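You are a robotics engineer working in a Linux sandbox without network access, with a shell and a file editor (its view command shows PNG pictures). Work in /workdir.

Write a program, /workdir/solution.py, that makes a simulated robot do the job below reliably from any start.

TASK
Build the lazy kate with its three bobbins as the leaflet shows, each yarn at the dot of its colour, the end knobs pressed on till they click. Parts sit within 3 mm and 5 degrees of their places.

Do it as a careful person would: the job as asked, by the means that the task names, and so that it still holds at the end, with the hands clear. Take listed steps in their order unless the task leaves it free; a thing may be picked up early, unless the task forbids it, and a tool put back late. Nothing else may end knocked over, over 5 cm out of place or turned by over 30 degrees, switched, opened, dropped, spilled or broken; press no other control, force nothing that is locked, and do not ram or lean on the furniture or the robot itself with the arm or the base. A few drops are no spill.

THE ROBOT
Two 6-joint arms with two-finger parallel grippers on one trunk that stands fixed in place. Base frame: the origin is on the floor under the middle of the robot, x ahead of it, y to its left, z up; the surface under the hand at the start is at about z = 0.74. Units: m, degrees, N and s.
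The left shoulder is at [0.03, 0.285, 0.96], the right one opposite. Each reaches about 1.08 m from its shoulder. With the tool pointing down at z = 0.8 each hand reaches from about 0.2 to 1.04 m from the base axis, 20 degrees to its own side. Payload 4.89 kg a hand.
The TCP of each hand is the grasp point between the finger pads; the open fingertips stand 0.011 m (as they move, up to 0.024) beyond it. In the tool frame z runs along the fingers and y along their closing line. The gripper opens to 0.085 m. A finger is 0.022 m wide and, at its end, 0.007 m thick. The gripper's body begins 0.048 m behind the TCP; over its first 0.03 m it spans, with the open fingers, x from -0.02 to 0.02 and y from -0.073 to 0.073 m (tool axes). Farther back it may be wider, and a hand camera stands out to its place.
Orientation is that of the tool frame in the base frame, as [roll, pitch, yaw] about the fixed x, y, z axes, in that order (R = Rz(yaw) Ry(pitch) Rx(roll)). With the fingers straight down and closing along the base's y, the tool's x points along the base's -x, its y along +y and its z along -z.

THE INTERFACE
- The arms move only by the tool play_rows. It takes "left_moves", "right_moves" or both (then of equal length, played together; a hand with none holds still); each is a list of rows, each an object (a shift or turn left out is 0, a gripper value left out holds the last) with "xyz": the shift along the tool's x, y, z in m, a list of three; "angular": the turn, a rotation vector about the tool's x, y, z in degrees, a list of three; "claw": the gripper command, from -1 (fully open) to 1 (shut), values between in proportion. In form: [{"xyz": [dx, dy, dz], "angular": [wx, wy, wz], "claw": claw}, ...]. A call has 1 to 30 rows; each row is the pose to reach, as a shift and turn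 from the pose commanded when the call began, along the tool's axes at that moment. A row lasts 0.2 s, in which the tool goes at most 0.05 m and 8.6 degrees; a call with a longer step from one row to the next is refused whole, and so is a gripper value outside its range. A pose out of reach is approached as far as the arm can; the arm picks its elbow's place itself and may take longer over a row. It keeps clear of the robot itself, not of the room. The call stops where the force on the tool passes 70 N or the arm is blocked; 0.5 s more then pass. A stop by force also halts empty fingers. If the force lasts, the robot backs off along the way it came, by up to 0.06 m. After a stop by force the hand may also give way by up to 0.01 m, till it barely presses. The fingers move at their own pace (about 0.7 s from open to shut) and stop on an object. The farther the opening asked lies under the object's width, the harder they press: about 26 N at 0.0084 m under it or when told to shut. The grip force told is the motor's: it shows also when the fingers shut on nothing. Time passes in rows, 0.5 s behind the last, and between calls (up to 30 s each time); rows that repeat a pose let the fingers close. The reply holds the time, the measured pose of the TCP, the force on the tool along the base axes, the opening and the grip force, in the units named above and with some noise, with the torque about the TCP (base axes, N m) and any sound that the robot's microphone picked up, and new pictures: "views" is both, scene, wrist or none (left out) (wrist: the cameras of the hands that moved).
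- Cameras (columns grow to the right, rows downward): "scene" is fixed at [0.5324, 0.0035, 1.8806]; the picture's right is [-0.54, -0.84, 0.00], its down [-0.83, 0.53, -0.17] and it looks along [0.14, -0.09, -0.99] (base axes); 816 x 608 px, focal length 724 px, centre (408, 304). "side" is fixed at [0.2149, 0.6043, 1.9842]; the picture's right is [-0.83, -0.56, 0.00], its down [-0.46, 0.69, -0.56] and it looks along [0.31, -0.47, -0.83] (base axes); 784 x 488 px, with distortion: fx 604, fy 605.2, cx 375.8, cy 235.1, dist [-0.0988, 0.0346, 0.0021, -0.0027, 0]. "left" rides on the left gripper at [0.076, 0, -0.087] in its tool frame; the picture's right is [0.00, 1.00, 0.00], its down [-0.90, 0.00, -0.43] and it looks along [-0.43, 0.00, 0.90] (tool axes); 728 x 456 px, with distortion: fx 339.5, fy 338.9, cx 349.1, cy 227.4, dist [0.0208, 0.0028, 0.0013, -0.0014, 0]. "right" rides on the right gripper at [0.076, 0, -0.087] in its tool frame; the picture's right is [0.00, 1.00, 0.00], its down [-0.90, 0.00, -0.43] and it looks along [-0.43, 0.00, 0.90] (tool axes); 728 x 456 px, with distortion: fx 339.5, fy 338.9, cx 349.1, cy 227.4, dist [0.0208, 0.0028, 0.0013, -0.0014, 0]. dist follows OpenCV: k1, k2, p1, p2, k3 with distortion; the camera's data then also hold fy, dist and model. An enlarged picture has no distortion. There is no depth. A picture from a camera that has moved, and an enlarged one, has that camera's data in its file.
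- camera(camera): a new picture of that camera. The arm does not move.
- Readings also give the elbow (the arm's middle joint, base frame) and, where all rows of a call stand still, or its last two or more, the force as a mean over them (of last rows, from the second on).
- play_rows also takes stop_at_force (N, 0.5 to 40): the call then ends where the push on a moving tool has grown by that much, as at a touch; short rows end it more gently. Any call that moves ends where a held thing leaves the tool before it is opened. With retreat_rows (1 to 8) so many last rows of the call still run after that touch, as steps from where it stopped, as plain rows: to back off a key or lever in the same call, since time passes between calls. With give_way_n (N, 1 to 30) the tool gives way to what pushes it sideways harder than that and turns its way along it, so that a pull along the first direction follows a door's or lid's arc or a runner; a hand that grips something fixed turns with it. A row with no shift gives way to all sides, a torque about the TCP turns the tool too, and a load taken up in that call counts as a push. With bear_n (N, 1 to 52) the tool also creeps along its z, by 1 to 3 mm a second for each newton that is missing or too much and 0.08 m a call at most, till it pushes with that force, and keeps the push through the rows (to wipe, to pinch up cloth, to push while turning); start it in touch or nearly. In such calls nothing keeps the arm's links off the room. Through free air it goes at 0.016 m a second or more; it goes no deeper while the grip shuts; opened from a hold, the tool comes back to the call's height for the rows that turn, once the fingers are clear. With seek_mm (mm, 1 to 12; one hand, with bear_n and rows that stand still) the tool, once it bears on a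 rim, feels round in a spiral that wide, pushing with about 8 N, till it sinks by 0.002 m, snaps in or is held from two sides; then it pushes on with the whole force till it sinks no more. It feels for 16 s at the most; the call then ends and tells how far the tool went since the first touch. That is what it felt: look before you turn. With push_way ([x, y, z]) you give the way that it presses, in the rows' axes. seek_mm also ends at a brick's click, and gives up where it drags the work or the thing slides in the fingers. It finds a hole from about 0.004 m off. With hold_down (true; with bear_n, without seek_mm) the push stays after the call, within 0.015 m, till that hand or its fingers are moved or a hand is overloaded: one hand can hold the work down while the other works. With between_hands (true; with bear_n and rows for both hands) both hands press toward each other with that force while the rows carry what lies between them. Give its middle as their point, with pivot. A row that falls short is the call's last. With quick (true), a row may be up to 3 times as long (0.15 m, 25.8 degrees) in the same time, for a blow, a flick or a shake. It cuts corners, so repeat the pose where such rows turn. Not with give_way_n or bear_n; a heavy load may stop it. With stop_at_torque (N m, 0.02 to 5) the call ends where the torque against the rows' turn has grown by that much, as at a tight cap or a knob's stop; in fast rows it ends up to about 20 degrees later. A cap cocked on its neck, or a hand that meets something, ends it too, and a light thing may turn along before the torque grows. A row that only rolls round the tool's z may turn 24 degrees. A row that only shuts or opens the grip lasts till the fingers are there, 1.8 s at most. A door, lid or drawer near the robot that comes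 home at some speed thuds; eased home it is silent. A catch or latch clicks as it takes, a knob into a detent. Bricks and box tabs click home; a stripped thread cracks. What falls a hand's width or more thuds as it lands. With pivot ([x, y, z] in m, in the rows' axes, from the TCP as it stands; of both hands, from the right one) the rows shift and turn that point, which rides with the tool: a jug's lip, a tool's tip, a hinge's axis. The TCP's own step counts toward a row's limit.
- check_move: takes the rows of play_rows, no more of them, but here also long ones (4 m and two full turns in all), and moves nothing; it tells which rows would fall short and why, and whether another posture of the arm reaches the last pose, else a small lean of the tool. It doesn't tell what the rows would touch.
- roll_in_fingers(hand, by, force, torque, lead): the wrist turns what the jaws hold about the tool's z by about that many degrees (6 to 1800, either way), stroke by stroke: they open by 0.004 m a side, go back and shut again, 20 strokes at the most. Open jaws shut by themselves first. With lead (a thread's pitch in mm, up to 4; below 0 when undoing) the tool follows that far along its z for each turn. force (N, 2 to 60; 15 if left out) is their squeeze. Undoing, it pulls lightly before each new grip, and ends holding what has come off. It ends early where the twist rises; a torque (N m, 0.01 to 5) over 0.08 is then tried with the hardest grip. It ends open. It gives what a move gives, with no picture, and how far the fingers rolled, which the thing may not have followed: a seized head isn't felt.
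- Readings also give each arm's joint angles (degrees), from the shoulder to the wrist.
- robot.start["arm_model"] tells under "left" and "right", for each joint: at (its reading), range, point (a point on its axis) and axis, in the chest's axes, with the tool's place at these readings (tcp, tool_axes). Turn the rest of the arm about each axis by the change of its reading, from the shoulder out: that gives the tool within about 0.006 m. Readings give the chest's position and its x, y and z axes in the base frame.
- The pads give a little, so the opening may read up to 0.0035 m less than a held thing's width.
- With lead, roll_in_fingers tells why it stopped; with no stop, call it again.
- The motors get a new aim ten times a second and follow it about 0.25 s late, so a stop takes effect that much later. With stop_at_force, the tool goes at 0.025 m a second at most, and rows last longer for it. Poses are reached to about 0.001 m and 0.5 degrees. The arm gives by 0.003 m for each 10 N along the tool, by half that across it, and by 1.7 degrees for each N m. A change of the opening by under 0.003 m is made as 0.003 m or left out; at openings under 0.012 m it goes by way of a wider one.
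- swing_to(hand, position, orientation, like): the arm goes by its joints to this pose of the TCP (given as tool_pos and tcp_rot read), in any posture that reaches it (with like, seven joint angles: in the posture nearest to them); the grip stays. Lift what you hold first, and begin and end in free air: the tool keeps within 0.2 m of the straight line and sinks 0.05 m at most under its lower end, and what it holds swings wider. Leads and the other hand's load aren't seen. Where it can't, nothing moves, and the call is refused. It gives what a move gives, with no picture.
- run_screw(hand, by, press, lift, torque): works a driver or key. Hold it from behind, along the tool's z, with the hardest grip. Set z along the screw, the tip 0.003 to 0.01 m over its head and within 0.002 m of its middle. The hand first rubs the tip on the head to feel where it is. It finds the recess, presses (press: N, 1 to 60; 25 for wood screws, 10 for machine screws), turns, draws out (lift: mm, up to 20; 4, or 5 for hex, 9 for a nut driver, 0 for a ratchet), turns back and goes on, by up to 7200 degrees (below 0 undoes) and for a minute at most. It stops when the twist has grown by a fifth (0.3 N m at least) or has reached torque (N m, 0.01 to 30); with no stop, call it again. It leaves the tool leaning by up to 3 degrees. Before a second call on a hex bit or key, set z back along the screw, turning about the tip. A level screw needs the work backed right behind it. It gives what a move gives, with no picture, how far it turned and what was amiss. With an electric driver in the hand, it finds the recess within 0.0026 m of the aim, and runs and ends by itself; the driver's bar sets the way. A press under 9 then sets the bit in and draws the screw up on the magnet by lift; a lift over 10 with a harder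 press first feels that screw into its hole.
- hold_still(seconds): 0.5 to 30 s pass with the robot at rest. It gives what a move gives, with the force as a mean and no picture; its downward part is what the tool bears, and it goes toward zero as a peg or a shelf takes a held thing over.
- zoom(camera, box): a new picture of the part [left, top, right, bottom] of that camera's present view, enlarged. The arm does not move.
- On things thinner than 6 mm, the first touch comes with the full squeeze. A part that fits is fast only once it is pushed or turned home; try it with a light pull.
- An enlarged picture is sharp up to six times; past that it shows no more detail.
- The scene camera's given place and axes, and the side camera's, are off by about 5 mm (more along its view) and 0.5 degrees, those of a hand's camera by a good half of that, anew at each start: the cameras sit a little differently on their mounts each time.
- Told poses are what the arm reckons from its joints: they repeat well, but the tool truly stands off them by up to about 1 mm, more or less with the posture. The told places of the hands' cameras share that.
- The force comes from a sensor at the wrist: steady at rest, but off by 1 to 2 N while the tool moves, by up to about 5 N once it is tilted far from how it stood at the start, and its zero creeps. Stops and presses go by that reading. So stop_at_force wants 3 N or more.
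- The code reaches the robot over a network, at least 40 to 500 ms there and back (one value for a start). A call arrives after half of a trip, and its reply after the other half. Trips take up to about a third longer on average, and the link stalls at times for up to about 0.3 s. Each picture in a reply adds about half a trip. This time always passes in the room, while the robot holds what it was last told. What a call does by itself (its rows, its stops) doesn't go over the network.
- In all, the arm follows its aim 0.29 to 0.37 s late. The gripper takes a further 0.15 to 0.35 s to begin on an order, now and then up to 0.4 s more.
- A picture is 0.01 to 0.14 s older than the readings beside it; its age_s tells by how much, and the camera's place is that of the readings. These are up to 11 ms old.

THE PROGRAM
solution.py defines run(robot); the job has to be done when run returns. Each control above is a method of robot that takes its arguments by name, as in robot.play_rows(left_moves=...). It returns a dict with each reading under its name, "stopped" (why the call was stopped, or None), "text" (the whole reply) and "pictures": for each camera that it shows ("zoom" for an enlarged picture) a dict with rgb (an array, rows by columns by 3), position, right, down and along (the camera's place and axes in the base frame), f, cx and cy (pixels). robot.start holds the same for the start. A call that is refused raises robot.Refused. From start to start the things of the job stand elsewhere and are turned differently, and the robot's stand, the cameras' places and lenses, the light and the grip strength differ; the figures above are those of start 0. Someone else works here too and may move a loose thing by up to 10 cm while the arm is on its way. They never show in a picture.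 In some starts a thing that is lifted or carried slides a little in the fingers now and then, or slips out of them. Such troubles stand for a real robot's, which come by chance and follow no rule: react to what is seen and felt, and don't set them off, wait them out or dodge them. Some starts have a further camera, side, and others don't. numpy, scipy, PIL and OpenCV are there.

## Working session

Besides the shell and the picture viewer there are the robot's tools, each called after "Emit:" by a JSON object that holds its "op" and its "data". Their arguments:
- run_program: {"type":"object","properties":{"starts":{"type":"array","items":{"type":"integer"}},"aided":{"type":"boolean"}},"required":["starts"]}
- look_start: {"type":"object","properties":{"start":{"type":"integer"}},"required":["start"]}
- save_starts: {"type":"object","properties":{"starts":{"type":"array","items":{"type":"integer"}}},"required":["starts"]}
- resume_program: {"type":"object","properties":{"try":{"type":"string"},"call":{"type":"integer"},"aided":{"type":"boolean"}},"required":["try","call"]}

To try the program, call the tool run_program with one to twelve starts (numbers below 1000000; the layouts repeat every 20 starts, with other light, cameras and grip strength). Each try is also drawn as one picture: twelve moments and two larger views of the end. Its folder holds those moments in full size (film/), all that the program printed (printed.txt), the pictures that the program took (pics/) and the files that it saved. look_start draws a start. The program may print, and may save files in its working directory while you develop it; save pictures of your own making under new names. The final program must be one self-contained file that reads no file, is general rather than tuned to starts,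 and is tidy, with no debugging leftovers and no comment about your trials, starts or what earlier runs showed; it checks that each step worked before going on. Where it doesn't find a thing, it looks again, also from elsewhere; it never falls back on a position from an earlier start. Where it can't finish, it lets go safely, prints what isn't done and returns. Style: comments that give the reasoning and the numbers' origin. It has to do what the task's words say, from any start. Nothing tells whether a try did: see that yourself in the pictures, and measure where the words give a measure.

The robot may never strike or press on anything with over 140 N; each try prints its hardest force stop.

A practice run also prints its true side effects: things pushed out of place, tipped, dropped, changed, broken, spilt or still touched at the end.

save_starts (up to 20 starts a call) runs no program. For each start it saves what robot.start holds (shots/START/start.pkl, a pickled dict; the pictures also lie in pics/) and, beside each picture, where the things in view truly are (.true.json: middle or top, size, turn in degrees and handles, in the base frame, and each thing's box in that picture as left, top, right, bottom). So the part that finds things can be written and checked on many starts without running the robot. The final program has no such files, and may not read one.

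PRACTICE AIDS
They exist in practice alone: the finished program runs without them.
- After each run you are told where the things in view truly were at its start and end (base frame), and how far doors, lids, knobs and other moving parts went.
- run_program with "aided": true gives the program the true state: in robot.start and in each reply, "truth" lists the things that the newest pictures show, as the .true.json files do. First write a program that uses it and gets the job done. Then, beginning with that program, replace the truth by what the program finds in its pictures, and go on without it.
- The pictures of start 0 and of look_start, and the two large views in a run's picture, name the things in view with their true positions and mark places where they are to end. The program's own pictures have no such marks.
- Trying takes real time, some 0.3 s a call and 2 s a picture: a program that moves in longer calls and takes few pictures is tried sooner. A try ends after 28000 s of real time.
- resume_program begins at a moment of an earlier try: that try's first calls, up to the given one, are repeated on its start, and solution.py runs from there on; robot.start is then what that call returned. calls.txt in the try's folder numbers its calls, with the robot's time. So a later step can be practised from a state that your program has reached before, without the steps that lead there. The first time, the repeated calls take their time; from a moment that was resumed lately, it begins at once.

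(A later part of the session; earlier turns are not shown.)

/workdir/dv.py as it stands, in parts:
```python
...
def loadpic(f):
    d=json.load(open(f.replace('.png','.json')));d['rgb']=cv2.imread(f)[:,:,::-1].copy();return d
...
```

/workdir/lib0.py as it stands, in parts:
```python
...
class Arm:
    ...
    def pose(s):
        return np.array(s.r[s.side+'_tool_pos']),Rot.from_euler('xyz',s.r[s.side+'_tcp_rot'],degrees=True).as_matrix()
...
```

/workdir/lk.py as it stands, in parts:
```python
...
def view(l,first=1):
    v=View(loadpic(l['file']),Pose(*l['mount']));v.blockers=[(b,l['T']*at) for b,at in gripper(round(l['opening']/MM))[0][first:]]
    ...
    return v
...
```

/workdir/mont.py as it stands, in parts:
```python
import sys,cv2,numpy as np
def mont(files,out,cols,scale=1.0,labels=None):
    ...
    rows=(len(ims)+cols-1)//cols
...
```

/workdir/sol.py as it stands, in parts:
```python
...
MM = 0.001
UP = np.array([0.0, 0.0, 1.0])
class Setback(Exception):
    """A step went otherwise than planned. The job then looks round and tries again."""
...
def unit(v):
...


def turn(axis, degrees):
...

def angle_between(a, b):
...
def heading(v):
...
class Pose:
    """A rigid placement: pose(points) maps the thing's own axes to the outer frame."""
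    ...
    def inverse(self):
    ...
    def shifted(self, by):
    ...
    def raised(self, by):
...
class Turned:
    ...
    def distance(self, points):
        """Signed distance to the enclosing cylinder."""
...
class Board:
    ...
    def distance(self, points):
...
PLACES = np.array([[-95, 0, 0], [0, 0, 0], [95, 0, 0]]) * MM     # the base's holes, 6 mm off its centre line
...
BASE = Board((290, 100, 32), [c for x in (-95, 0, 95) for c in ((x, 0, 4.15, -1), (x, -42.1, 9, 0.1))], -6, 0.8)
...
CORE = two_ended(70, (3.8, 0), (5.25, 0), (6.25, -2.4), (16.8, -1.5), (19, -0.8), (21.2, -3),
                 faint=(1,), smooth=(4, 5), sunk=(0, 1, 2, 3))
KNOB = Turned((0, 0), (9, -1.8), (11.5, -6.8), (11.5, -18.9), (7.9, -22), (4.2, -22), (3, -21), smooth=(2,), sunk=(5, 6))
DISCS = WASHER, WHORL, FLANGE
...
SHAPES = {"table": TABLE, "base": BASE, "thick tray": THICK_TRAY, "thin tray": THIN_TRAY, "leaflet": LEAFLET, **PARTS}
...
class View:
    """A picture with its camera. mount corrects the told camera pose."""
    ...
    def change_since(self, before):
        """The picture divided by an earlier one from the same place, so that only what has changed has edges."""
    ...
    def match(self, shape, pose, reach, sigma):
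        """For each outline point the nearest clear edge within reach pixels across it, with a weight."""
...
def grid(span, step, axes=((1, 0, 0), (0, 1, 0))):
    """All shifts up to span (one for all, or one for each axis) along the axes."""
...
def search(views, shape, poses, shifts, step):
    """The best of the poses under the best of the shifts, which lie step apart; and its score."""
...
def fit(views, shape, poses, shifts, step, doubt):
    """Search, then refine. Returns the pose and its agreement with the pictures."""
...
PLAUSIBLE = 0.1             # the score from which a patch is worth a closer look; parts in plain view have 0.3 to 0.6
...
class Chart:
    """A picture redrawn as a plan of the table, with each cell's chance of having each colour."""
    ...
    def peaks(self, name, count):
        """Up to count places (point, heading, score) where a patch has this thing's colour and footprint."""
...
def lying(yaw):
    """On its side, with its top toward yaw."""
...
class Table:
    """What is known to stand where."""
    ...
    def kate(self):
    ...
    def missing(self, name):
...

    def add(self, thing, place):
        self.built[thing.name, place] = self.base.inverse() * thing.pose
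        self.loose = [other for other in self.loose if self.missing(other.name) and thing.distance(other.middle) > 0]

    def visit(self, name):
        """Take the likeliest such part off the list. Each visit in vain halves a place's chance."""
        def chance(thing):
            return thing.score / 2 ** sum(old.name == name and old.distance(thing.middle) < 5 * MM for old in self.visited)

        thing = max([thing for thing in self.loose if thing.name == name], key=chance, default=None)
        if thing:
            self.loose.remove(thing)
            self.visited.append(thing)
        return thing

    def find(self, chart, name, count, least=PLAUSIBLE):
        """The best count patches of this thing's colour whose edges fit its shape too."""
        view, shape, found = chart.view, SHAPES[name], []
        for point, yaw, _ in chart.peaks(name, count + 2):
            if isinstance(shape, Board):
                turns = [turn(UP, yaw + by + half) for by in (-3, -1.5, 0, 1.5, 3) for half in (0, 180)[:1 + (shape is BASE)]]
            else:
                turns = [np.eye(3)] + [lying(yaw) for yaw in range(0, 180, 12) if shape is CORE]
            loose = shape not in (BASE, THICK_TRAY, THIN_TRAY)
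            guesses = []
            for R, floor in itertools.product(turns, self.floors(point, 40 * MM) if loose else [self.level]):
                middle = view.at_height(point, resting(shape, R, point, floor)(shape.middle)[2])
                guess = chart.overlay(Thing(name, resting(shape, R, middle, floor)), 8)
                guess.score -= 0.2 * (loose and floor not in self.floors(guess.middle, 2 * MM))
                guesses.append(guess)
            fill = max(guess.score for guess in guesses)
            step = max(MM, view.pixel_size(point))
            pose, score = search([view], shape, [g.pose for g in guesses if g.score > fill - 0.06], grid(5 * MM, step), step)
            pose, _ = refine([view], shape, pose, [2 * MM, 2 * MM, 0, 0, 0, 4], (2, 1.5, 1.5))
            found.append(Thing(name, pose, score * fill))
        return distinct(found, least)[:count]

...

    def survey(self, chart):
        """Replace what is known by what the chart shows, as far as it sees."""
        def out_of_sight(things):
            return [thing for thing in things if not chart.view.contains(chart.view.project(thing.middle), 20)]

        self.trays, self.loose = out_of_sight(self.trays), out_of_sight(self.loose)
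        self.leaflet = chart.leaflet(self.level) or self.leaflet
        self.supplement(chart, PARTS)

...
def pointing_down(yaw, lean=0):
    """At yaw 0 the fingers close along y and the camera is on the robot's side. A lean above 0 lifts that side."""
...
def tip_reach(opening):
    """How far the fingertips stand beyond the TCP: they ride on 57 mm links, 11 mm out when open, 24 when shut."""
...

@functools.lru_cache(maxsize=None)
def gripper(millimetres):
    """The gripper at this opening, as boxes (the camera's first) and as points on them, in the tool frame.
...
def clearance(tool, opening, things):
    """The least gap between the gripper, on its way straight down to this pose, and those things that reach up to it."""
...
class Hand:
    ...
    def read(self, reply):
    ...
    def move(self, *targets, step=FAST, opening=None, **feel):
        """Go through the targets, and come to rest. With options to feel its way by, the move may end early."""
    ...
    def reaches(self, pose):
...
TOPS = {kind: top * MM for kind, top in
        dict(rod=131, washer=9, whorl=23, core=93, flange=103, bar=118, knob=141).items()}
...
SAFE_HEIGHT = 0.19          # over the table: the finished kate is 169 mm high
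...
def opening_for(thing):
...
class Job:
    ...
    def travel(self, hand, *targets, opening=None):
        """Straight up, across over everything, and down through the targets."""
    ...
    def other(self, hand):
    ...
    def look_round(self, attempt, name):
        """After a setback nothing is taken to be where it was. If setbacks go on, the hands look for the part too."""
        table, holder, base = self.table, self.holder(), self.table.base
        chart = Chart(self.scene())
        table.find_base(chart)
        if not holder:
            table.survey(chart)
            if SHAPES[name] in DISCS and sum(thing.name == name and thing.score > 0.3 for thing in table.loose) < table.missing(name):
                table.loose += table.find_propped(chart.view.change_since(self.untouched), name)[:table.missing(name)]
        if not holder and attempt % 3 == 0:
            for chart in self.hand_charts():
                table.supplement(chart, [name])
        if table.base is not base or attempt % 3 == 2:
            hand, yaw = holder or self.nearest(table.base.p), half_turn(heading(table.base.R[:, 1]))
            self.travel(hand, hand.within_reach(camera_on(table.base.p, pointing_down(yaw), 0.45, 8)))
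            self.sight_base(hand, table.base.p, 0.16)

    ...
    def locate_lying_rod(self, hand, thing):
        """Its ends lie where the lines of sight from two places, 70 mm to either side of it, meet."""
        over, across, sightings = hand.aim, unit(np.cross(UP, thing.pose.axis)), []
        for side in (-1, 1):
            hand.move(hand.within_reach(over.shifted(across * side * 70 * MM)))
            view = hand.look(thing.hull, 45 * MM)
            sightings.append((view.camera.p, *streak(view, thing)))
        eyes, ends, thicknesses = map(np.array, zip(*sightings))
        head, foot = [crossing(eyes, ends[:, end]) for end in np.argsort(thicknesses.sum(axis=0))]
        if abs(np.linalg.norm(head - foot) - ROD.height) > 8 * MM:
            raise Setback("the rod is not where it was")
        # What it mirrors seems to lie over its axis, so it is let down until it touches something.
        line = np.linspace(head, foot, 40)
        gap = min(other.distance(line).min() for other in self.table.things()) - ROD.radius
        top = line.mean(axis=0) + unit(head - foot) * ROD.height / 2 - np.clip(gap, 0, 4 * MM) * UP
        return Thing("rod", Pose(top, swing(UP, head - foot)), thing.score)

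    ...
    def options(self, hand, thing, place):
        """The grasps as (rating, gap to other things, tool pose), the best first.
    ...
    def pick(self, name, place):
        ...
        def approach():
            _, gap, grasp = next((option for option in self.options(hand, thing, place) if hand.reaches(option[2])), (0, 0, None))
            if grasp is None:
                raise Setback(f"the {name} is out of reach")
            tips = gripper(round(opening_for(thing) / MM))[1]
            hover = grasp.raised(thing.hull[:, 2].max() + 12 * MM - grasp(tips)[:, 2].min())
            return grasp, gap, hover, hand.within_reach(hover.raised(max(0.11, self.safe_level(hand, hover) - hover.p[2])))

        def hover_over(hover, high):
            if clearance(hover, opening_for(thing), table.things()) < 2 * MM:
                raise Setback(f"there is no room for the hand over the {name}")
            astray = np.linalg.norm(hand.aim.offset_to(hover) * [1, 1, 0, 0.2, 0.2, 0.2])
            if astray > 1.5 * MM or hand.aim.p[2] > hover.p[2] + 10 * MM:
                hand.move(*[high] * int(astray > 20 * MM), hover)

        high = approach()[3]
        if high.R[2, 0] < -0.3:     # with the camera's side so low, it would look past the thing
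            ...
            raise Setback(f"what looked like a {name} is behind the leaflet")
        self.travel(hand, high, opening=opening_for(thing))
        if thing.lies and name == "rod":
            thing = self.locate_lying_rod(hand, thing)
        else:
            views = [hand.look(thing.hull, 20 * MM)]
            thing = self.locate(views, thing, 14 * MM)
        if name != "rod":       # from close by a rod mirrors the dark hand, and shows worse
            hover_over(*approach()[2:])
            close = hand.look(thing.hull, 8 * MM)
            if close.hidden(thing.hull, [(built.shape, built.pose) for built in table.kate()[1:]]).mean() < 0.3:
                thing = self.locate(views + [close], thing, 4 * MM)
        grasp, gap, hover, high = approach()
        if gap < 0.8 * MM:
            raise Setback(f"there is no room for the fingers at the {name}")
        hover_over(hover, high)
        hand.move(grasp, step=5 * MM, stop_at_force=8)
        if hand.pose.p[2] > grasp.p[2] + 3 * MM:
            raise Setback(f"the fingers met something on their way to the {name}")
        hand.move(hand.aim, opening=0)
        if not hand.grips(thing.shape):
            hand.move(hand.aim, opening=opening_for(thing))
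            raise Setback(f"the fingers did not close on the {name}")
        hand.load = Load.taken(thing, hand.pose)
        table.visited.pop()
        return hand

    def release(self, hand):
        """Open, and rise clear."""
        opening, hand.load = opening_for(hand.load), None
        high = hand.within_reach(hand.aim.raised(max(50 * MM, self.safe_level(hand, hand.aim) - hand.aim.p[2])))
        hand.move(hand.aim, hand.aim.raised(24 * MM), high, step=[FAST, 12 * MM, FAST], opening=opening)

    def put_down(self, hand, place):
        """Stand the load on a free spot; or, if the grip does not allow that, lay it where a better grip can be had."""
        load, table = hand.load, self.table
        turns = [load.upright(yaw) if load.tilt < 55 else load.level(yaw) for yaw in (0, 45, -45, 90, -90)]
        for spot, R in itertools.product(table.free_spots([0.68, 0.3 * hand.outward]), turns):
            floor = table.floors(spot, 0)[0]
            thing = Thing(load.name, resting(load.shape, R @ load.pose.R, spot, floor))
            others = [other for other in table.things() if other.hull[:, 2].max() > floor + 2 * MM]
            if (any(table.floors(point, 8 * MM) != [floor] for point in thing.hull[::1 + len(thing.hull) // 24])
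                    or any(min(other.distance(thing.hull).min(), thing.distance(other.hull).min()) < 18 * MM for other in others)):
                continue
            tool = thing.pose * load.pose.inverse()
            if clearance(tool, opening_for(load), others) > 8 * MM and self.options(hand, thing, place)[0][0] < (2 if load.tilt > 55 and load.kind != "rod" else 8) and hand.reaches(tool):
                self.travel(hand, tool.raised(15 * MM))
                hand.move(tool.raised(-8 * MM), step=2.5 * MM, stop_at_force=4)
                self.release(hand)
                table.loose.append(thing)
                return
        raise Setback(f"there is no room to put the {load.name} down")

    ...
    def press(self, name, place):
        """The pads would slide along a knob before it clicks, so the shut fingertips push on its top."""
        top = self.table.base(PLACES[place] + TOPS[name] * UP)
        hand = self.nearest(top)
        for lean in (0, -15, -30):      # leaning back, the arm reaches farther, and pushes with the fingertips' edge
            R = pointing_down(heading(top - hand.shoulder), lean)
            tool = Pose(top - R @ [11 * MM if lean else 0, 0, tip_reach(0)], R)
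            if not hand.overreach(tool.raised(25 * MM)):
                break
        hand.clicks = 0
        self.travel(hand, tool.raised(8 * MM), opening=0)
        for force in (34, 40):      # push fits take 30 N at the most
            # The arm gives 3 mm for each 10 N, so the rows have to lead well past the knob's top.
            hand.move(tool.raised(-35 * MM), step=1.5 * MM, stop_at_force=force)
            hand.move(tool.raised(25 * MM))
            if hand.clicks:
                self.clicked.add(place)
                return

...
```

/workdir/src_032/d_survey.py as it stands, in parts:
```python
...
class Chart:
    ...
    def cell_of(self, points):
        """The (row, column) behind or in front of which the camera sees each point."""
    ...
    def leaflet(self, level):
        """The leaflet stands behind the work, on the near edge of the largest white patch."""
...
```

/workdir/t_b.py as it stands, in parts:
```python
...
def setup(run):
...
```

```bash
cd /workdir && cat lk.py | head -40; cat > t_a.py <<'E'
from t_b import *
t,mount,fs=setup('033_start242')
for k in ('rod','washer'):
    for p in range(3): t.built[k,p]=Pose(PLACES[p]+TOPS[k]*UP)
t.built['whorl',0]=Pose(PLACES[0]+TOPS['whorl']*UP)
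print(fs)
ims=[]
for f in fs[-8:]:
    c=Chart(View(loadpic(f),mount))
    raw=c.chance['walnut'].copy()
    t.survey(c)
    print(f[-13:],[(x.name,x.middle.round(3),round(x.score,2)) for x in t.loose if x.name=='whorl'],[(p.round(3),round(s,2)) for p,y,s in c.peaks('whorl',4)])
    ims.append((np.dstack([raw,c.chance['walnut'],c.chance['cherry']])[40:220,200:360]*255).astype(np.uint8))
from mont import mont
mont(ims,'m.png',4,2.5)
E
python t_a.py
```

```text
from sol import *
from dv import loadpic,draw
from mont import mont
import pickle,re,glob,json,sys,time
np.set_printoptions(precision=2,suppress=True,linewidth=200)
def looks(pat,who=None):
    for run in sorted(glob.glob('/workdir/runs/'+pat)):
        L=pickle.load(open(run+'/looks.pkl','rb'))
        fs=[(f,json.load(open(f))) for f in sorted(glob.glob(run+'/pics/*.json')) if not f.endswith('true.json')]
        for l in L:
            if who and l['who'] not in who: continue
            p=l['pic'];f=next((f for f,d in fs if np.allclose(d['position'],p['position'],atol=6e-5) and abs(d['cx']-p['cx'])<0.06 and abs(d['f']-p['f'])<0.06),None)
            if f is None: continue
            l['file']=f.replace('.json','.png');l['run']=run[-3:];l['T']=Pose(*l['pose']);T=l['truth'] or [];l['truth']=T['things'] if isinstance(T,dict) else T
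            l['L']=l['load'] and Load(l['load'][0],Pose(*l['load'][1:]))
            yield l
def view(l,first=1):
    v=View(loadpic(l['file']),Pose(*l['mount']));v.blockers=[(b,l['T']*at) for b,at in gripper(round(l['opening']/MM))[0][first:]]
    if l['L'] and l['who']!='gauge': v.blockers.append((l['L'].shape,l['T']*l['L'].pose))
    return v
def near(l,p,r=0.04):
    c=[t for t in l['truth'] if np.linalg.norm(np.array(t['centre'])-p)<r]
    return min(c,key=lambda t:np.linalg.norm(np.array(t['centre'])-p)) if c else None
['runs/033_start242/pics/000_scene.png', 'runs/033_start242/pics/004_scene.png', 'runs/033_start242/pics/033_scene.png', 'runs/033_start242/pics/148_scene.png', 'runs/033_start242/pics/187_scene.png', 'runs/033_start242/pics/217_scene.png', 'runs/033_start242/pics/231_scene.png', 'runs/033_start242/pics/264_scene.png', 'runs/033_start242/pics/265_scene.png', 'runs/033_start242/pics/269_scene.png', 'runs/033_start242/pics/297_scene.png', 'runs/033_start242/pics/298_scene.png', 'runs/033_start242/pics/302_scene.png']
217_scene.png [('whorl', array([ 0.65, -0.32,  0.76]), 0.43), ('whorl', array([ 0.59, -0.46,  0.76]), 0.38)] [(array([ 0.65, -0.32,  0.77]), 0.72), (array([ 0.59, -0.46,  0.77]), 0.66), (array([ 0.79, -0.1 ,  0.77]), 0.28), (array([ 0.8 , -0.04,  0.77]), 0.24)]
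231_scene.png [('whorl', array([ 0.59, -0.47,  0.75]), 0.37)] [(array([ 0.59, -0.46,  0.77]), 0.67), (array([ 0.79, -0.1 ,  0.77]), 0.27), (array([ 0.7 , -0.08,  0.77]), 0.27), (array([ 0.79, -0.04,  0.77]), 0.24)]
264_scene.png [] [(array([ 0.79, -0.1 ,  0.77]), 0.28), (array([ 0.7 , -0.1 ,  0.77]), 0.25), (array([ 0.79, -0.04,  0.77]), 0.24), (array([ 0.69, -0.04,  0.77]), 0.23)]
265_scene.png [] [(array([ 0.79, -0.1 ,  0.77]), 0.28), (array([ 0.7 , -0.1 ,  0.77]), 0.26), (array([ 0.8 , -0.04,  0.77]), 0.25), (array([ 0.69, -0.04,  0.77]), 0.24)]
269_scene.png [] [(array([ 0.79, -0.1 ,  0.77]), 0.28), (array([ 0.7 , -0.1 ,  0.77]), 0.26), (array([ 0.8 , -0.04,  0.77]), 0.24), (array([ 0.69, -0.04,  0.77]), 0.24)]
297_scene.png [] [(array([ 0.79, -0.1 ,  0.77]), 0.28), (array([ 0.69, -0.09,  0.77]), 0.26), (array([ 0.79, -0.04,  0.77]), 0.24), (array([ 0.69, -0.04,  0.77]), 0.23)]
298_scene.png [] [(array([ 0.79, -0.1 ,  0.77]), 0.28), (array([ 0.7 , -0.1 ,  0.77]), 0.26), (array([ 0.79, -0.04,  0.77]), 0.25), (array([ 0.69, -0.04,  0.77]), 0.24)]
302_scene.png [] [(array([ 0.79, -0.1 ,  0.77]), 0.28), (array([ 0.7 , -0.1 ,  0.77]), 0.25), (array([ 0.8 , -0.04,  0.77]), 0.24), (array([ 0.69, -0.04,  0.77]), 0.24)]
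```

View /workdir/m.png

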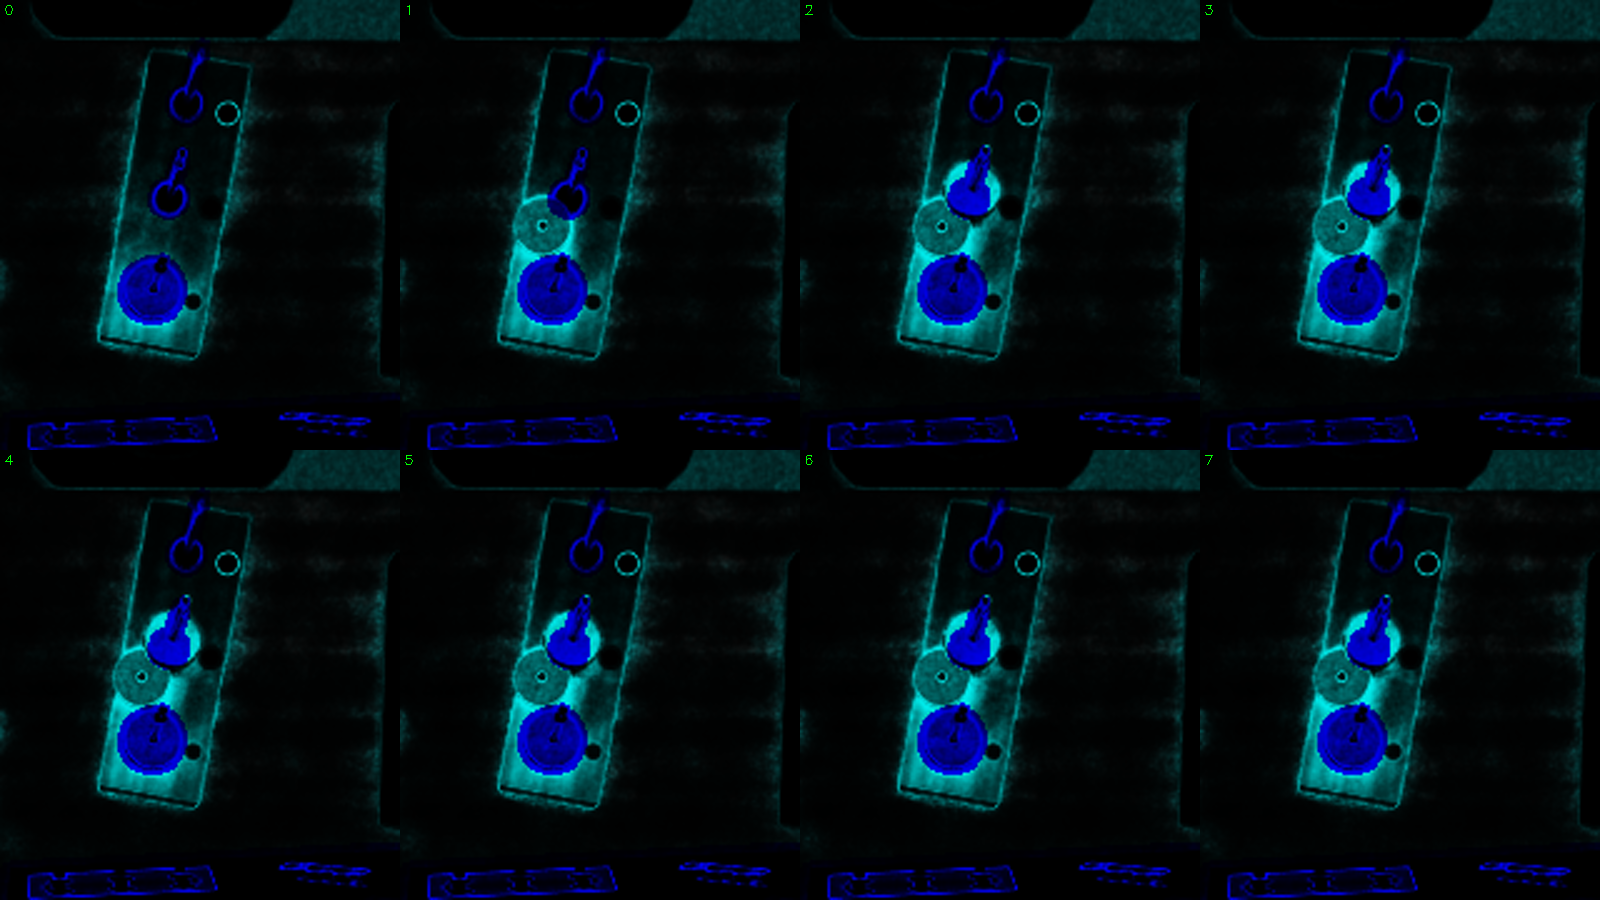

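```bash
cd /workdir && cat > t_drops.py <<'E'
import glob,re
for f in sorted(glob.glob('runs/*/log.txt')):
    L=open(f).read().split('\n');run=f.split('/')[1]
    for i,l in enumerate(L):
        m=re.match(r'!! add the (.*) has left the fingers',l) or re.match(r'!! add dropped (.*)',l)
        if m:
            name=m.group(1);nat='left the' in l
            # setbacks with this name until the layer is done
            locs=[];sb=[]
            for k in L[i+1:]:
                if k.startswith('== add') and name not in k: break
                if re.match(r'!! add (the .* has left|dropped)',k): break
                if k.startswith('    locate') and name in k: locs.append(re.sub(r'\s+',' ',k.split(name)[-1]))
                if k.startswith('!! add'): sb.append(k[7:30])
            locs=list(dict.fromkeys(locs))
            odd=[x for x in locs if not re.search(r'axis \[ ?-?0\.0?\d? +-?0\.0?\d? +1\. ?\]',x)]
            if nat: print('NAT',run,name,locs[1::2][:3],sb)
E
python t_drops.py | cut -c1-260
```

```text
NAT 010_start107 blue core [] []
NAT 010_start110 flange [] []
NAT 011_start114 whorl [] []
NAT 011_start114 whorl [] []
NAT 011_start114 flange [] []
NAT 011_start118 blue core [] []
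NAT 011_start118 yellow core [] []
NAT 023_start162 whorl [' [ 0.594 -0.4629 0.7583] axis [0. 0. 1.]', ' [ 0.6225 -0.3695 0.7582] axis [0. 0. 1.]', ' [ 0.6184 -0.2827 0.7583] axis [-0. 0. 1.]'] []
NAT 023_start166 flange [' [ 0.7602 -0.2234 0.7565] axis [-0. -0. 1.]'] []
NAT 030_start207 red core [' [ 0.7454 -0.3171 0.7865] axis [0. 0. 1.]'] []
NAT 030_start207 flange [' [ 0.673 -0.3355 0.757 ] axis [0. 0. 1.]', ' [ 0.6638 -0.4347 0.7561] axis [-0. 0. 1.]'] []
NAT 032_start237 red core [' [ 0.8459 -0.2894 0.7864] axis [-0. -0. 1.]'] []
NAT 032_start237 flange [' [ 0.7425 -0.2556 0.756 ] axis [-0. 0. 1.]'] []
NAT 033_start254 knob [' [0.6893 0.4326 0.7789] axis [-0. -0. 1.]', ' [0.7574 0.406 0.7787] axis [-0. 0. 1.]', ' [0.622 0.4432 0.779 ] axis [-0. -0. 1.]'] []
```

```bash
cd /workdir && python - <<'E'
import re
def sub(f,a,b):
    s=open(f).read();assert s.count(a)==1,(f,a,s.count(a));open(f,'w').write(s.replace(a,b))
f='src/d_survey.py'
sub(f,'''        """Take the likeliest such part off the list. Each visit in vain halves a place's chance."""
        def chance(thing):
            return thing.score / 2 ** sum(old.name == name and old.distance(thing.middle) < 5 * MM for old in self.visited)
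''','''        """Take the likeliest such part off the list. Each visit in vain halves a place's chance.

        One that has fallen on the base goes first, before the next parts shut it in."""
        def chance(thing):
            visits = sum(old.name == name and old.distance(thing.middle) < 5 * MM for old in self.visited)
            return thing.score / 2 ** visits * (3 if self.kate()[0].distance(thing.middle) < 20 * MM else 1)
''')
sub(f,'''    def add(self, thing, place):
''','''    def lacks(self, name, least):
        """Whether fewer such parts are seen, with more than this score, than are still to be built in."""
        return sum(thing.name == name and thing.score > least for thing in self.loose) < self.missing(name)

    def add(self, thing, place):
''')
sub(f,'''    def survey(self, chart):
''','''    def open_way(self, thing, yaws):
        """The level direction, of those with these headings, in which the thing gets best clear of its neighbours."""
        others = [other for other in self.things() if other.hull[:, 2].max() > thing.middle[2]]

        def room(way):
            gaps = [min([other.distance(thing.hull + way * far * MM).min() for other in others] + [30 * MM]) for far in (15, 30, 50)]
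            return sum(gaps) + MM * way @ unit(self.base.p - thing.middle)      # all else alike, away from the table's edges

        return max((turn(UP, yaw)[:, 0] for yaw in yaws), key=room)

    def survey(self, chart):
''')
sub(f,"[lying(yaw) for yaw in range(0, 180, 12) if shape is CORE]","[lying(yaw) for yaw in range(0, 180, 12) if shape is not KNOB]")
f='src/e_hand.py'
sub(f,'''@functools.lru_cache(maxsize=None)
def gripper''','''def pressing(point, yaw, lean):
    """The tool's pose in which the shut fingertips, or their lower edge if they lean, are at point."""
    R = pointing_down(yaw, lean)
    return Pose(point - R @ [-11 * MM * np.sign(lean), 0, tip_reach(0)], R)


@functools.lru_cache(maxsize=None)
def gripper''')
f='src/f_job.py'
sub(f,'''            R = pointing_down(heading(top - hand.shoulder), lean)
            tool = Pose(top - R @ [11 * MM if lean else 0, 0, tip_reach(0)], R)
''','''            tool = pressing(top, heading(top - hand.shoulder), lean)
''')
sub(f,"# leaning back, the arm reaches farther, and pushes with the fingertips' edge","# leaning back, the arm reaches farther")
sub(f,'''            if SHAPES[name] in DISCS and sum(thing.name == name and thing.score > 0.3 for thing in table.loose) < table.missing(name):
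''','''            if SHAPES[name] in DISCS and table.lacks(name, 0.3):
''')
sub(f,"if not holder and attempt % 3 == 0:","if not holder and (attempt % 3 == 0 or table.lacks(name, PLAUSIBLE)):")
sub(f,'''"""After a setback nothing is taken to be where it was. If setbacks go on, the hands look for the part too."""''',
'''"""After a setback nothing is taken to be where it was. If a part is lost or setbacks go on, the hands look too."""''')
sub(f,'''            _, gap, grasp = next((option for option in self.options(hand, thing, place) if hand.reaches(option[2])), (0, 0, None))
            if grasp is None:
                raise Setback(f"the {name} is out of reach")
''','''            reachable = (option for option in self.options(hand, thing, place) if hand.reaches(option[2]))
            _, gap, grasp = next(reachable, (0, 0, Pose(thing.middle, pointing_down(0))))
''')
sub(f,'''        def hover_over(hover, high):
            if clearance(hover, opening_for(thing), table.things()) < 2 * MM:
                raise Setback(f"there is no room for the hand over the {name}")
''','''        def hover_over():
            grasp, gap, hover, high = approach()
            if gap < 0.8 * MM or clearance(hover, opening_for(thing), table.things()) < 2 * MM:
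                self.draw_out(thing)
                raise Setback(f"the {name} had to be drawn into the open")
''')
sub(f,'''                hand.move(*[high] * int(astray > 20 * MM), hover)
''','''                hand.move(*[high] * int(astray > 20 * MM), hover)
            return grasp
''')
sub(f,"hover_over(*approach()[2:])","hover_over()")
sub(f,'''        grasp, gap, hover, high = approach()
        if gap < 0.8 * MM:
            raise Setback(f"there is no room for the fingers at the {name}")
        hover_over(hover, high)
''','''        grasp = hover_over()
''')
sub(f,'''        table.visited.pop()
        return hand
''','''        table.visited.pop()
        way_up = thing.hull + np.arange(0, SAFE_HEIGHT, 8 * MM)[:, None, None] * UP
        if any(built.distance(way_up).min() < 4 * MM for built in table.kate()[1:]):        # it would take a bobbin along
            hand.move(hand.aim.shifted(20 * MM * table.open_way(thing, range(0, 360, 15)) + 3 * MM * UP), step=5 * MM)
        return hand

    def draw_out(self, thing):
        """Where no grasp has room or is in reach, the shut fingertips bear on the part and slide it to a better place."""
        things, axis = self.table.things(), thing.pose.axis
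        top = thing.middle + UP / max(np.hypot(*axis[:2]) / thing.shape.half[1], abs(axis[2]) / thing.shape.half[2])
        # Across its axis, a part that lies or stands on its rim would only roll.
        way = 50 * MM * self.table.open_way(thing, heading(axis) + np.arange(0, 360, 15 if abs(axis[2]) > 0.8 else 180))
        touches = []
        for yaw, lean in itertools.product(range(-105, 106, 15), (0, -25, 25, -45, 45)):
            ends = [pressing(point, yaw, lean) for point in (top, top + way)]
            gap = min(clearance(end, 0, things) for end in ends)
            touches += [(abs(yaw) / 60 + abs(lean) / 10 + max(0, 12 - gap / MM) + max(map(hand.overreach, ends)) / (2 * MM), hand, ends[0])
                        for hand in self.hands if gap > 2 * MM]
        for _, hand, tool in sorted(touches, key=lambda touch: touch[0]):
            if hand.reaches(tool):
                self.travel(hand, tool.raised(30 * MM), opening=0)
                hand.move(tool.raised(-8 * MM), step=2.5 * MM, stop_at_force=4)
                if hand.pose.p[2] - tool.p[2] > thing.hull[:, 2].max() - top[2] + 3 * MM:
                    raise Setback(f"the fingers met something on their way to the {thing.name}")
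                hand.move(hand.aim.shifted(way), step=4 * MM, bear_n=5, push_way=(-hand.aim.R[2]).tolist())
                return
        raise Setback(f"the hands cannot get at the {thing.name}")
''')
sub(f,'''        over, across, sightings = hand.aim, unit(np.cross(UP, thing.pose.axis)), []
''','''        across, sightings = unit(np.cross(UP, thing.pose.axis)), []
        over = hand.aim.shifted((across + thing.pose.axis) * self.favoured * 0.6 * MM)     # other attempts see other things behind it
''')
E
cp sol.py sol_old.py && python build.py src/z_log.py && cat > t_a.py <<'E'
import sol_old as O, sol as N, glob,re,sys,time,numpy as np
from dv import loadpic
np.set_printoptions(precision=3,suppress=True,linewidth=200)
def survey(M,run,k):
    log=open(f'{run}/log.txt').read()
    m=re.findall(r'calibrate \(.*array\(\[([^\]]*)\]\), (-?[\d.]+)\)',log)[-1]
    base=M.Pose([float(x) for x in m[0].split(',')],M.turn(M.UP,float(m[1])))
    fs=sorted(glob.glob(f'{run}/pics/*_scene.png'))
    t=M.Table();t.base=base;t.level=base.p[2]-M.BASE.height
    v=M.View(loadpic(fs[2]));seen,score=M.fit([v],M.BASE,[base],M.grid(24e-3,2e-3),2e-3,[.01,.01,.015,0.5,0.5,1])
    v.camera=base*seen.inverse()*v.camera;mount=v.told.inverse()*v.camera
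    t0=time.time();t.survey(M.Chart(M.View(loadpic(fs[k]),mount)))
    return t,time.time()-t0
if __name__=='__main__':
  for run in sorted(glob.glob('runs/03[023]_*')):
    try: a,ta=survey(O,run,2);b,tb=survey(N,run,2)
    except Exception as e: print(run,repr(e));continue
    d=[(x.name,x.middle,round(x.score,2),x.pose.axis.round(1)) for x in b.loose if not any(y.name==x.name and np.linalg.norm(y.middle-x.middle)<2e-3 for y in a.loose)]
    e=[(x.name,x.middle,round(x.score,2)) for x in a.loose if not any(y.name==x.name and np.linalg.norm(y.middle-x.middle)<2e-3 for y in b.loose)]
    print(run,round(ta,1),round(tb,1),d,e,flush=True)
  b,_=survey(N,'runs/033_start249',-1);print([(x.name,x.middle,round(x.score,2),x.pose.axis.round(1)) for x in b.loose if x.name=='washer'])
E
timeout 570 python t_a.py
```

```text
runs/030_start200 3.0 3.2 [('whorl', array([ 0.62 , -0.366,  0.779]), 0.21, array([-0.5,  0.9,  0. ]))] [('whorl', array([ 0.622, -0.376,  0.758]), 0.35)]
runs/030_start201 2.7 3.0 [] []
runs/030_start202 2.4 2.8 [] []
runs/030_start203 2.7 2.8 [('whorl', array([ 0.547, -0.42 ,  0.78 ]), 0.21, array([-0.1,  1. ,  0. ])), ('flange', array([ 0.653, -0.391,  0.78 ]), 0.35, array([-0.3,  1. ,  0. ]))] [('whorl', array([ 0.546, -0.428,  0.759]), 0.36), ('flange', array([ 0.655, -0.399,  0.757]), 0.51)]
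runs/030_start204 2.6 2.7 [] []
runs/030_start205 3.1 3.0 [] []
runs/030_start206 2.9 2.8 [] []
runs/030_start207 3.2 3.4 [] []
runs/030_start208 3.0 3.2 [] []
runs/030_start209 2.8 2.9 [('washer', array([0.725, 0.257, 0.783]), 0.26, array([-0.9,  0.4, -0. ]))] [('washer', array([0.729, 0.259, 0.772]), 0.38)]
runs/030_start218 2.8 2.9 [] []
runs/030_start219 2.7 3.1 [] []
runs/032_start220 2.8 3.2 [('flange', array([ 0.697, -0.465,  0.779]), 0.38, array([-0.5,  0.9,  0. ]))] [('flange', array([ 0.701, -0.473,  0.756]), 0.52)]
runs/032_start221 2.7 2.9 [('flange', array([ 0.658, -0.341,  0.781]), 0.38, array([-0.3,  1. , -0. ]))] [('flange', array([ 0.659, -0.352,  0.757]), 0.49)]
runs/032_start223 2.9 3.2 [('washer', array([0.645, 0.264, 0.782]), 0.3, array([0.3, 1. , 0. ]))] [('washer', array([0.645, 0.262, 0.771]), 0.44)]
runs/032_start226 2.9 3.2 [] []
runs/032_start228 2.8 2.9 [] []
runs/032_start229 2.9 3.1 [('washer', array([0.726, 0.257, 0.784]), 0.28, array([-0.9,  0.4,  0. ]))] [('washer', array([0.729, 0.259, 0.773]), 0.42)]
runs/032_start230 2.7 3.0 [('whorl', array([ 0.595, -0.343,  0.781]), 0.23, array([ 0.1,  1. , -0. ]))] [('whorl', array([ 0.592, -0.348,  0.759]), 0.38)]
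runs/032_start233 3.0 2.7 [] []
runs/032_start235 2.7 2.8 [('washer', array([0.755, 0.207, 0.782]), 0.28, array([0.1, 1. , 0. ]))] [('washer', array([0.756, 0.208, 0.772]), 0.34)]
runs/032_start237 2.9 3.3 [] []
runs/032_start238 2.7 3.1 [] []
runs/032_start239 3.4 3.5 [] []
runs/033_start240 2.9 2.9 [] []
runs/033_start241 3.1 3.3 [('whorl', array([ 0.556, -0.332,  0.78 ]), 0.25, array([ 0.7,  0.7, -0. ])), ('whorl', array([ 0.576, -0.259,  0.78 ]), 0.21, array([0.7, 0.7, 0. ])), ('flange', array([ 0.664, -0.342,  0.78 ]), 0.33, array([0.3, 0.9, 0. ]))] [('whorl', array([ 0.552, -0.339,  0.759]), 0.45), ('whorl', array([ 0.574, -0.264,  0.759]), 0.39), ('flange', array([ 0.661, -0.35 ,  0.757]), 0.52)]
runs/033_start242 3.0 3.2 [] []
runs/033_start243 2.7 3.1 [('whorl', array([ 0.558, -0.427,  0.78 ]), 0.25, array([ 0.5,  0.9, -0. ]))] [('whorl', array([ 0.556, -0.431,  0.759]), 0.44)]
runs/033_start244 3.5 3.7 [] []
runs/033_start245 3.0 3.4 [] []
runs/033_start247 2.9 3.7 [] []
runs/033_start249 3.4 3.3 [] []
runs/033_start251 3.0 3.1 [] []
runs/033_start252 3.1 3.3 [] []
runs/033_start254 3.1 3.1 [] []
runs/033_start256 2.6 3.1 [('washer', array([0.785, 0.25 , 0.783]), 0.37, array([ 0.7,  0.7, -0. ])), ('washer', array([0.716, 0.264, 0.783]), 0.29, array([ 0.3,  1. , -0. ])), ('washer', array([0.65 , 0.265, 0.783]), 0.16, array([-0.9,  0.4, -0. ]))] [('washer', array([0.788, 0.254, 0.773]), 0.52), ('washer', array([0.72 , 0.266, 0.773]), 0.34), ('washer', array([0.651, 0.278, 0.773]), 0.25)]
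[('washer', array([ 0.757, -0.074,  0.786]), 0.15, array([-0.9,  0.4,  0. ])), ('washer', array([0.594, 0.371, 0.782]), 0.13, array([-0.1,  1. ,  0. ])), ('washer', array([ 0.671, -0.035,  0.786]), 0.13, array([-0.8,  0.6,  0. ]))]
```

```bash
cd /workdir && sed -i 's/range(0, 180, 12) if shape is not KNOB\]/range(0, 180, 12) if shape is CORE]/' src/d_survey.py && python build.py src/z_log.py && cat > t_a.py <<'E'
from t_b import *
t,mount,fs=setup('033_start249')
for p in range(3): t.built['rod',p]=Pose(PLACES[p]+TOPS['rod']*UP)
for p in range(2): t.built['washer',p]=Pose(PLACES[p]+TOPS['washer']*UP)
c=Chart(View(loadpic(fs[-1]),mount));raw=c.chance['black'].copy()
t.survey(c)
print([(p.round(3),round(s,2)) for p,y,s in c.peaks('washer',6)])
print(t.leaflet.middle)
i=c.cell_of(np.array([1.007,0.199,0.754])).astype(int);print(i,raw[i[0]-6:i[0]+7,i[1]-6:i[1]+7].round(1),c.chance['black'][i[0],i[1]])
v=c.view.change_since(View(loadpic(fs[2]),mount))
cv2.imwrite('m.png',np.clip(v.rgb,0,255).astype(np.uint8)[:,:,::-1])
E
python t_a.py
```

```text
[(array([0.57, 0.36, 0.77]), 0.23), (array([0.59, 0.17, 0.77]), 0.2), (array([1.  , 0.2 , 0.77]), 0.19), (array([0.82, 0.4 , 0.77]), 0.18), (array([0.58, 0.21, 0.77]), 0.17), (array([0.58, 0.28, 0.77]), 0.16)]
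[ 1.   -0.11  0.87]
[256 367] [[0.  0.  0.  0.  0.  0.  0.  0.  0.  0.  0.  0.  0. ]
 [0.  0.  0.  0.  0.  0.  0.1 0.1 0.  0.  0.  0.  0. ]
 [0.  0.  0.  0.  0.  0.  0.7 0.8 0.1 0.  0.  0.  0. ]
 [0.  0.  0.  0.  0.  0.  0.9 0.9 0.2 0.  0.  0.  0. ]
 [0.  0.  0.  0.  0.  0.  0.9 1.  0.6 0.  0.  0.  0. ]
 [0.  0.  0.  0.  0.  0.  0.9 1.  0.9 0.  0.  0.  0. ]
 [0.  0.  0.  0.  0.  0.  0.9 1.  1.  0.1 0.  0.  0. ]
 [0.  0.  0.  0.  0.  0.  0.6 1.  1.  0.1 0.  0.  0. ]
 [0.  0.  0.  0.  0.  0.  0.1 1.  1.  0.2 0.  0.  0. ]
 [0.  0.  0.  0.  0.  0.  0.  0.8 1.  0.2 0.  0.  0. ]
 [0.  0.  0.  0.  0.  0.  0.  0.2 0.8 0.2 0.  0.  0. ]
 [0.  0.  0.  0.  0.  0.  0.  0.  0.1 0.  0.  0.  0. ]
 [0.  0.  0.  0.  0.  0.  0.  0.  0.  0.  0.  0.  0. ]] 0.86134887
```

View /workdir/m.png

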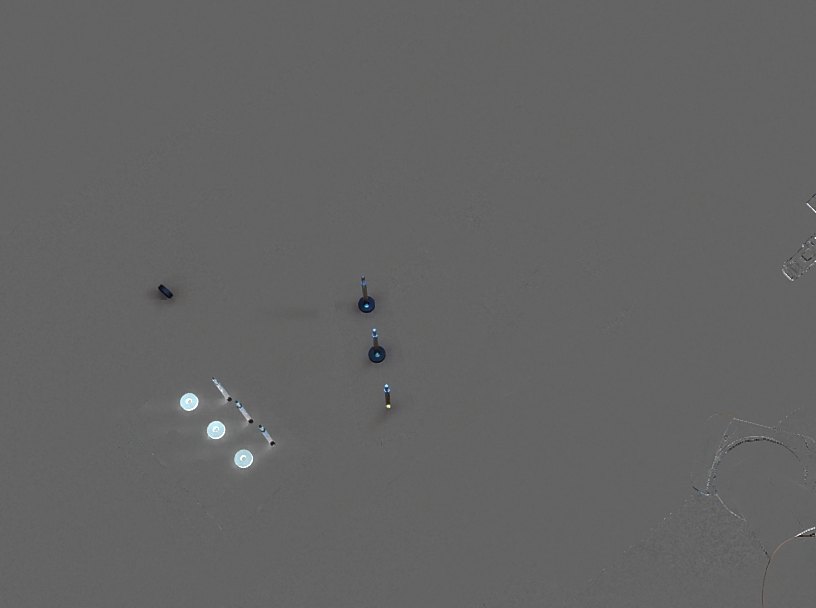

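```bash
cd /workdir && cat > t_f.py <<'E'
from t_b import *
def events(run):
    """(scene file, built list, name, lacks) for every look_round on a disc"""
    L=open(f'runs/{run}/log.txt').read().split('\n');fs=sorted(glob.glob(f'runs/{run}/pics/*_scene.png'))
    adds=[];k=2;out=[]
    for i,l in enumerate(L):
        if l.startswith('== add'):
            a=tuple(eval(l[7:]))
            if a not in adds: adds.append(a)
        if l.startswith('    look_round'):
            k+=1
            if k<len(fs) and SHAPES[adds[-1][0]] in DISCS:
                name=adds[-1][0];locs=[]
                for q in L[i+1:]:
                    if q.startswith('== add') and name not in q or q.startswith('!! DROP'): break
                    m=re.match(r'    locate %s \[(.*?)\] axis \[(.*?)\]'%name,q)
                    if m: locs.append((np.array(m.group(1).split(),float),np.array(m.group(2).split(),float)))
                out.append((fs[k],adds[:-1],name,locs))
    return out
if __name__=='__main__':
  import pickle;E=[]
  for run in sorted(glob.glob('runs/023_*')+glob.glob('runs/033_*')):
    run=run[5:];ev=events(run)
    if not ev: continue
    t,mount,fs=setup(run);before=View(loadpic(fs[2]),mount);seen=set()
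    for f,built,name,locs in ev:
        t.built={(n,p):Pose(PLACES[p]+TOPS[n.split()[-1]]*UP) for n,p in built}
        c=Chart(View(loadpic(f),mount));t.survey(c)
        if t.lacks(name,0.3) and (name,len(built)) not in seen:
            seen.add((name,len(built)));E.append((run,f,built,name,locs))
            print(run,f[-13:-10],name,'need',t.missing(name),'seen',[(x.middle.round(3).tolist(),round(x.score,2)) for x in t.loose if x.name==name],'later',[(p.round(3).tolist(),round(angle_between(a,UP))) for p,a in locs[::2]][:3],flush=True)
  pickle.dump(E,open('falls.pkl','wb'))
E
timeout 570 python t_f.py
```

```text
023_start160 165 washer need 1 seen [([0.404, 0.272, 0.744], 0.16)] later [([0.687, 0.09, 0.776], 0)]
023_start160 238 whorl need 3 seen [([0.618, -0.291, 0.758], 0.43), ([0.628, -0.465, 0.758], 0.42)] later [([0.618, -0.289, 0.758], 0), ([0.642, -0.332, 0.759], 0), ([0.627, -0.463, 0.759], 0)]
023_start160 284 whorl need 2 seen [([0.621, -0.367, 0.758], 0.43)] later [([0.62, -0.365, 0.758], 0)]
023_start160 307 whorl need 1 seen [] later []
023_start161 424 flange need 1 seen [] later []
023_start165 247 whorl need 1 seen [([0.75, -0.083, 0.779], 0.29)] later [([0.749, -0.082, 0.778], 0)]
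023_start165 353 flange need 3 seen [([0.713, -0.361, 0.757], 0.55), ([0.722, -0.174, 0.757], 0.54)] later [([0.711, -0.36, 0.756], 0), ([0.72, -0.173, 0.756], 0)]
023_start165 388 flange need 2 seen [([0.72, -0.085, 0.745], 0.49)] later [([0.729, -0.082, 0.777], 0), ([0.729, -0.082, 0.777], 0), ([0.729, -0.081, 0.777], 0)]
033_start242 231 whorl need 2 seen [([0.587, -0.466, 0.747], 0.37)] later [([0.595, -0.462, 0.758], 0), ([0.693, -0.079, 0.784], 8)]
033_start242 264 whorl need 1 seen [] later [([0.693, -0.079, 0.784], 8)]
033_start243 211 whorl need 2 seen [([0.589, -0.392, 0.759], 0.4)] later [([0.63, -0.081, 0.767], 60), ([0.586, -0.391, 0.758], 0)]
033_start247 179 whorl need 2 seen [([0.625, -0.123, 0.747], 0.33), ([0.531, -0.395, 0.759], 0.26)] later [([0.624, -0.122, 0.748], 0), ([0.534, -0.397, 0.758], 0)]
033_start249 105 washer need 3 seen [([0.726, 0.262, 0.772], 0.55), ([0.657, 0.25, 0.772], 0.55)] later [([0.727, 0.261, 0.771], 0), ([0.658, 0.25, 0.771], 0)]
033_start249 144 washer need 2 seen [([0.693, 0.055, 0.744], 0.36)] later [([0.694, 0.055, 0.743], 0)]
033_start249 172 washer need 1 seen [] later []
033_start252 333 flange need 1 seen [([0.554, -0.056, 0.777], 0.29)] later [([0.555, -0.055, 0.778], 0)]
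033_start256 215 whorl need 3 seen [([0.588, -0.461, 0.759], 0.41), ([0.618, -0.355, 0.759], 0.33), ([0.62, -0.269, 0.759], 0.25)] later [([0.588, -0.461, 0.759], 0), ([0.618, -0.356, 0.759], 0), ([0.62, -0.269, 0.759], 0)]
```

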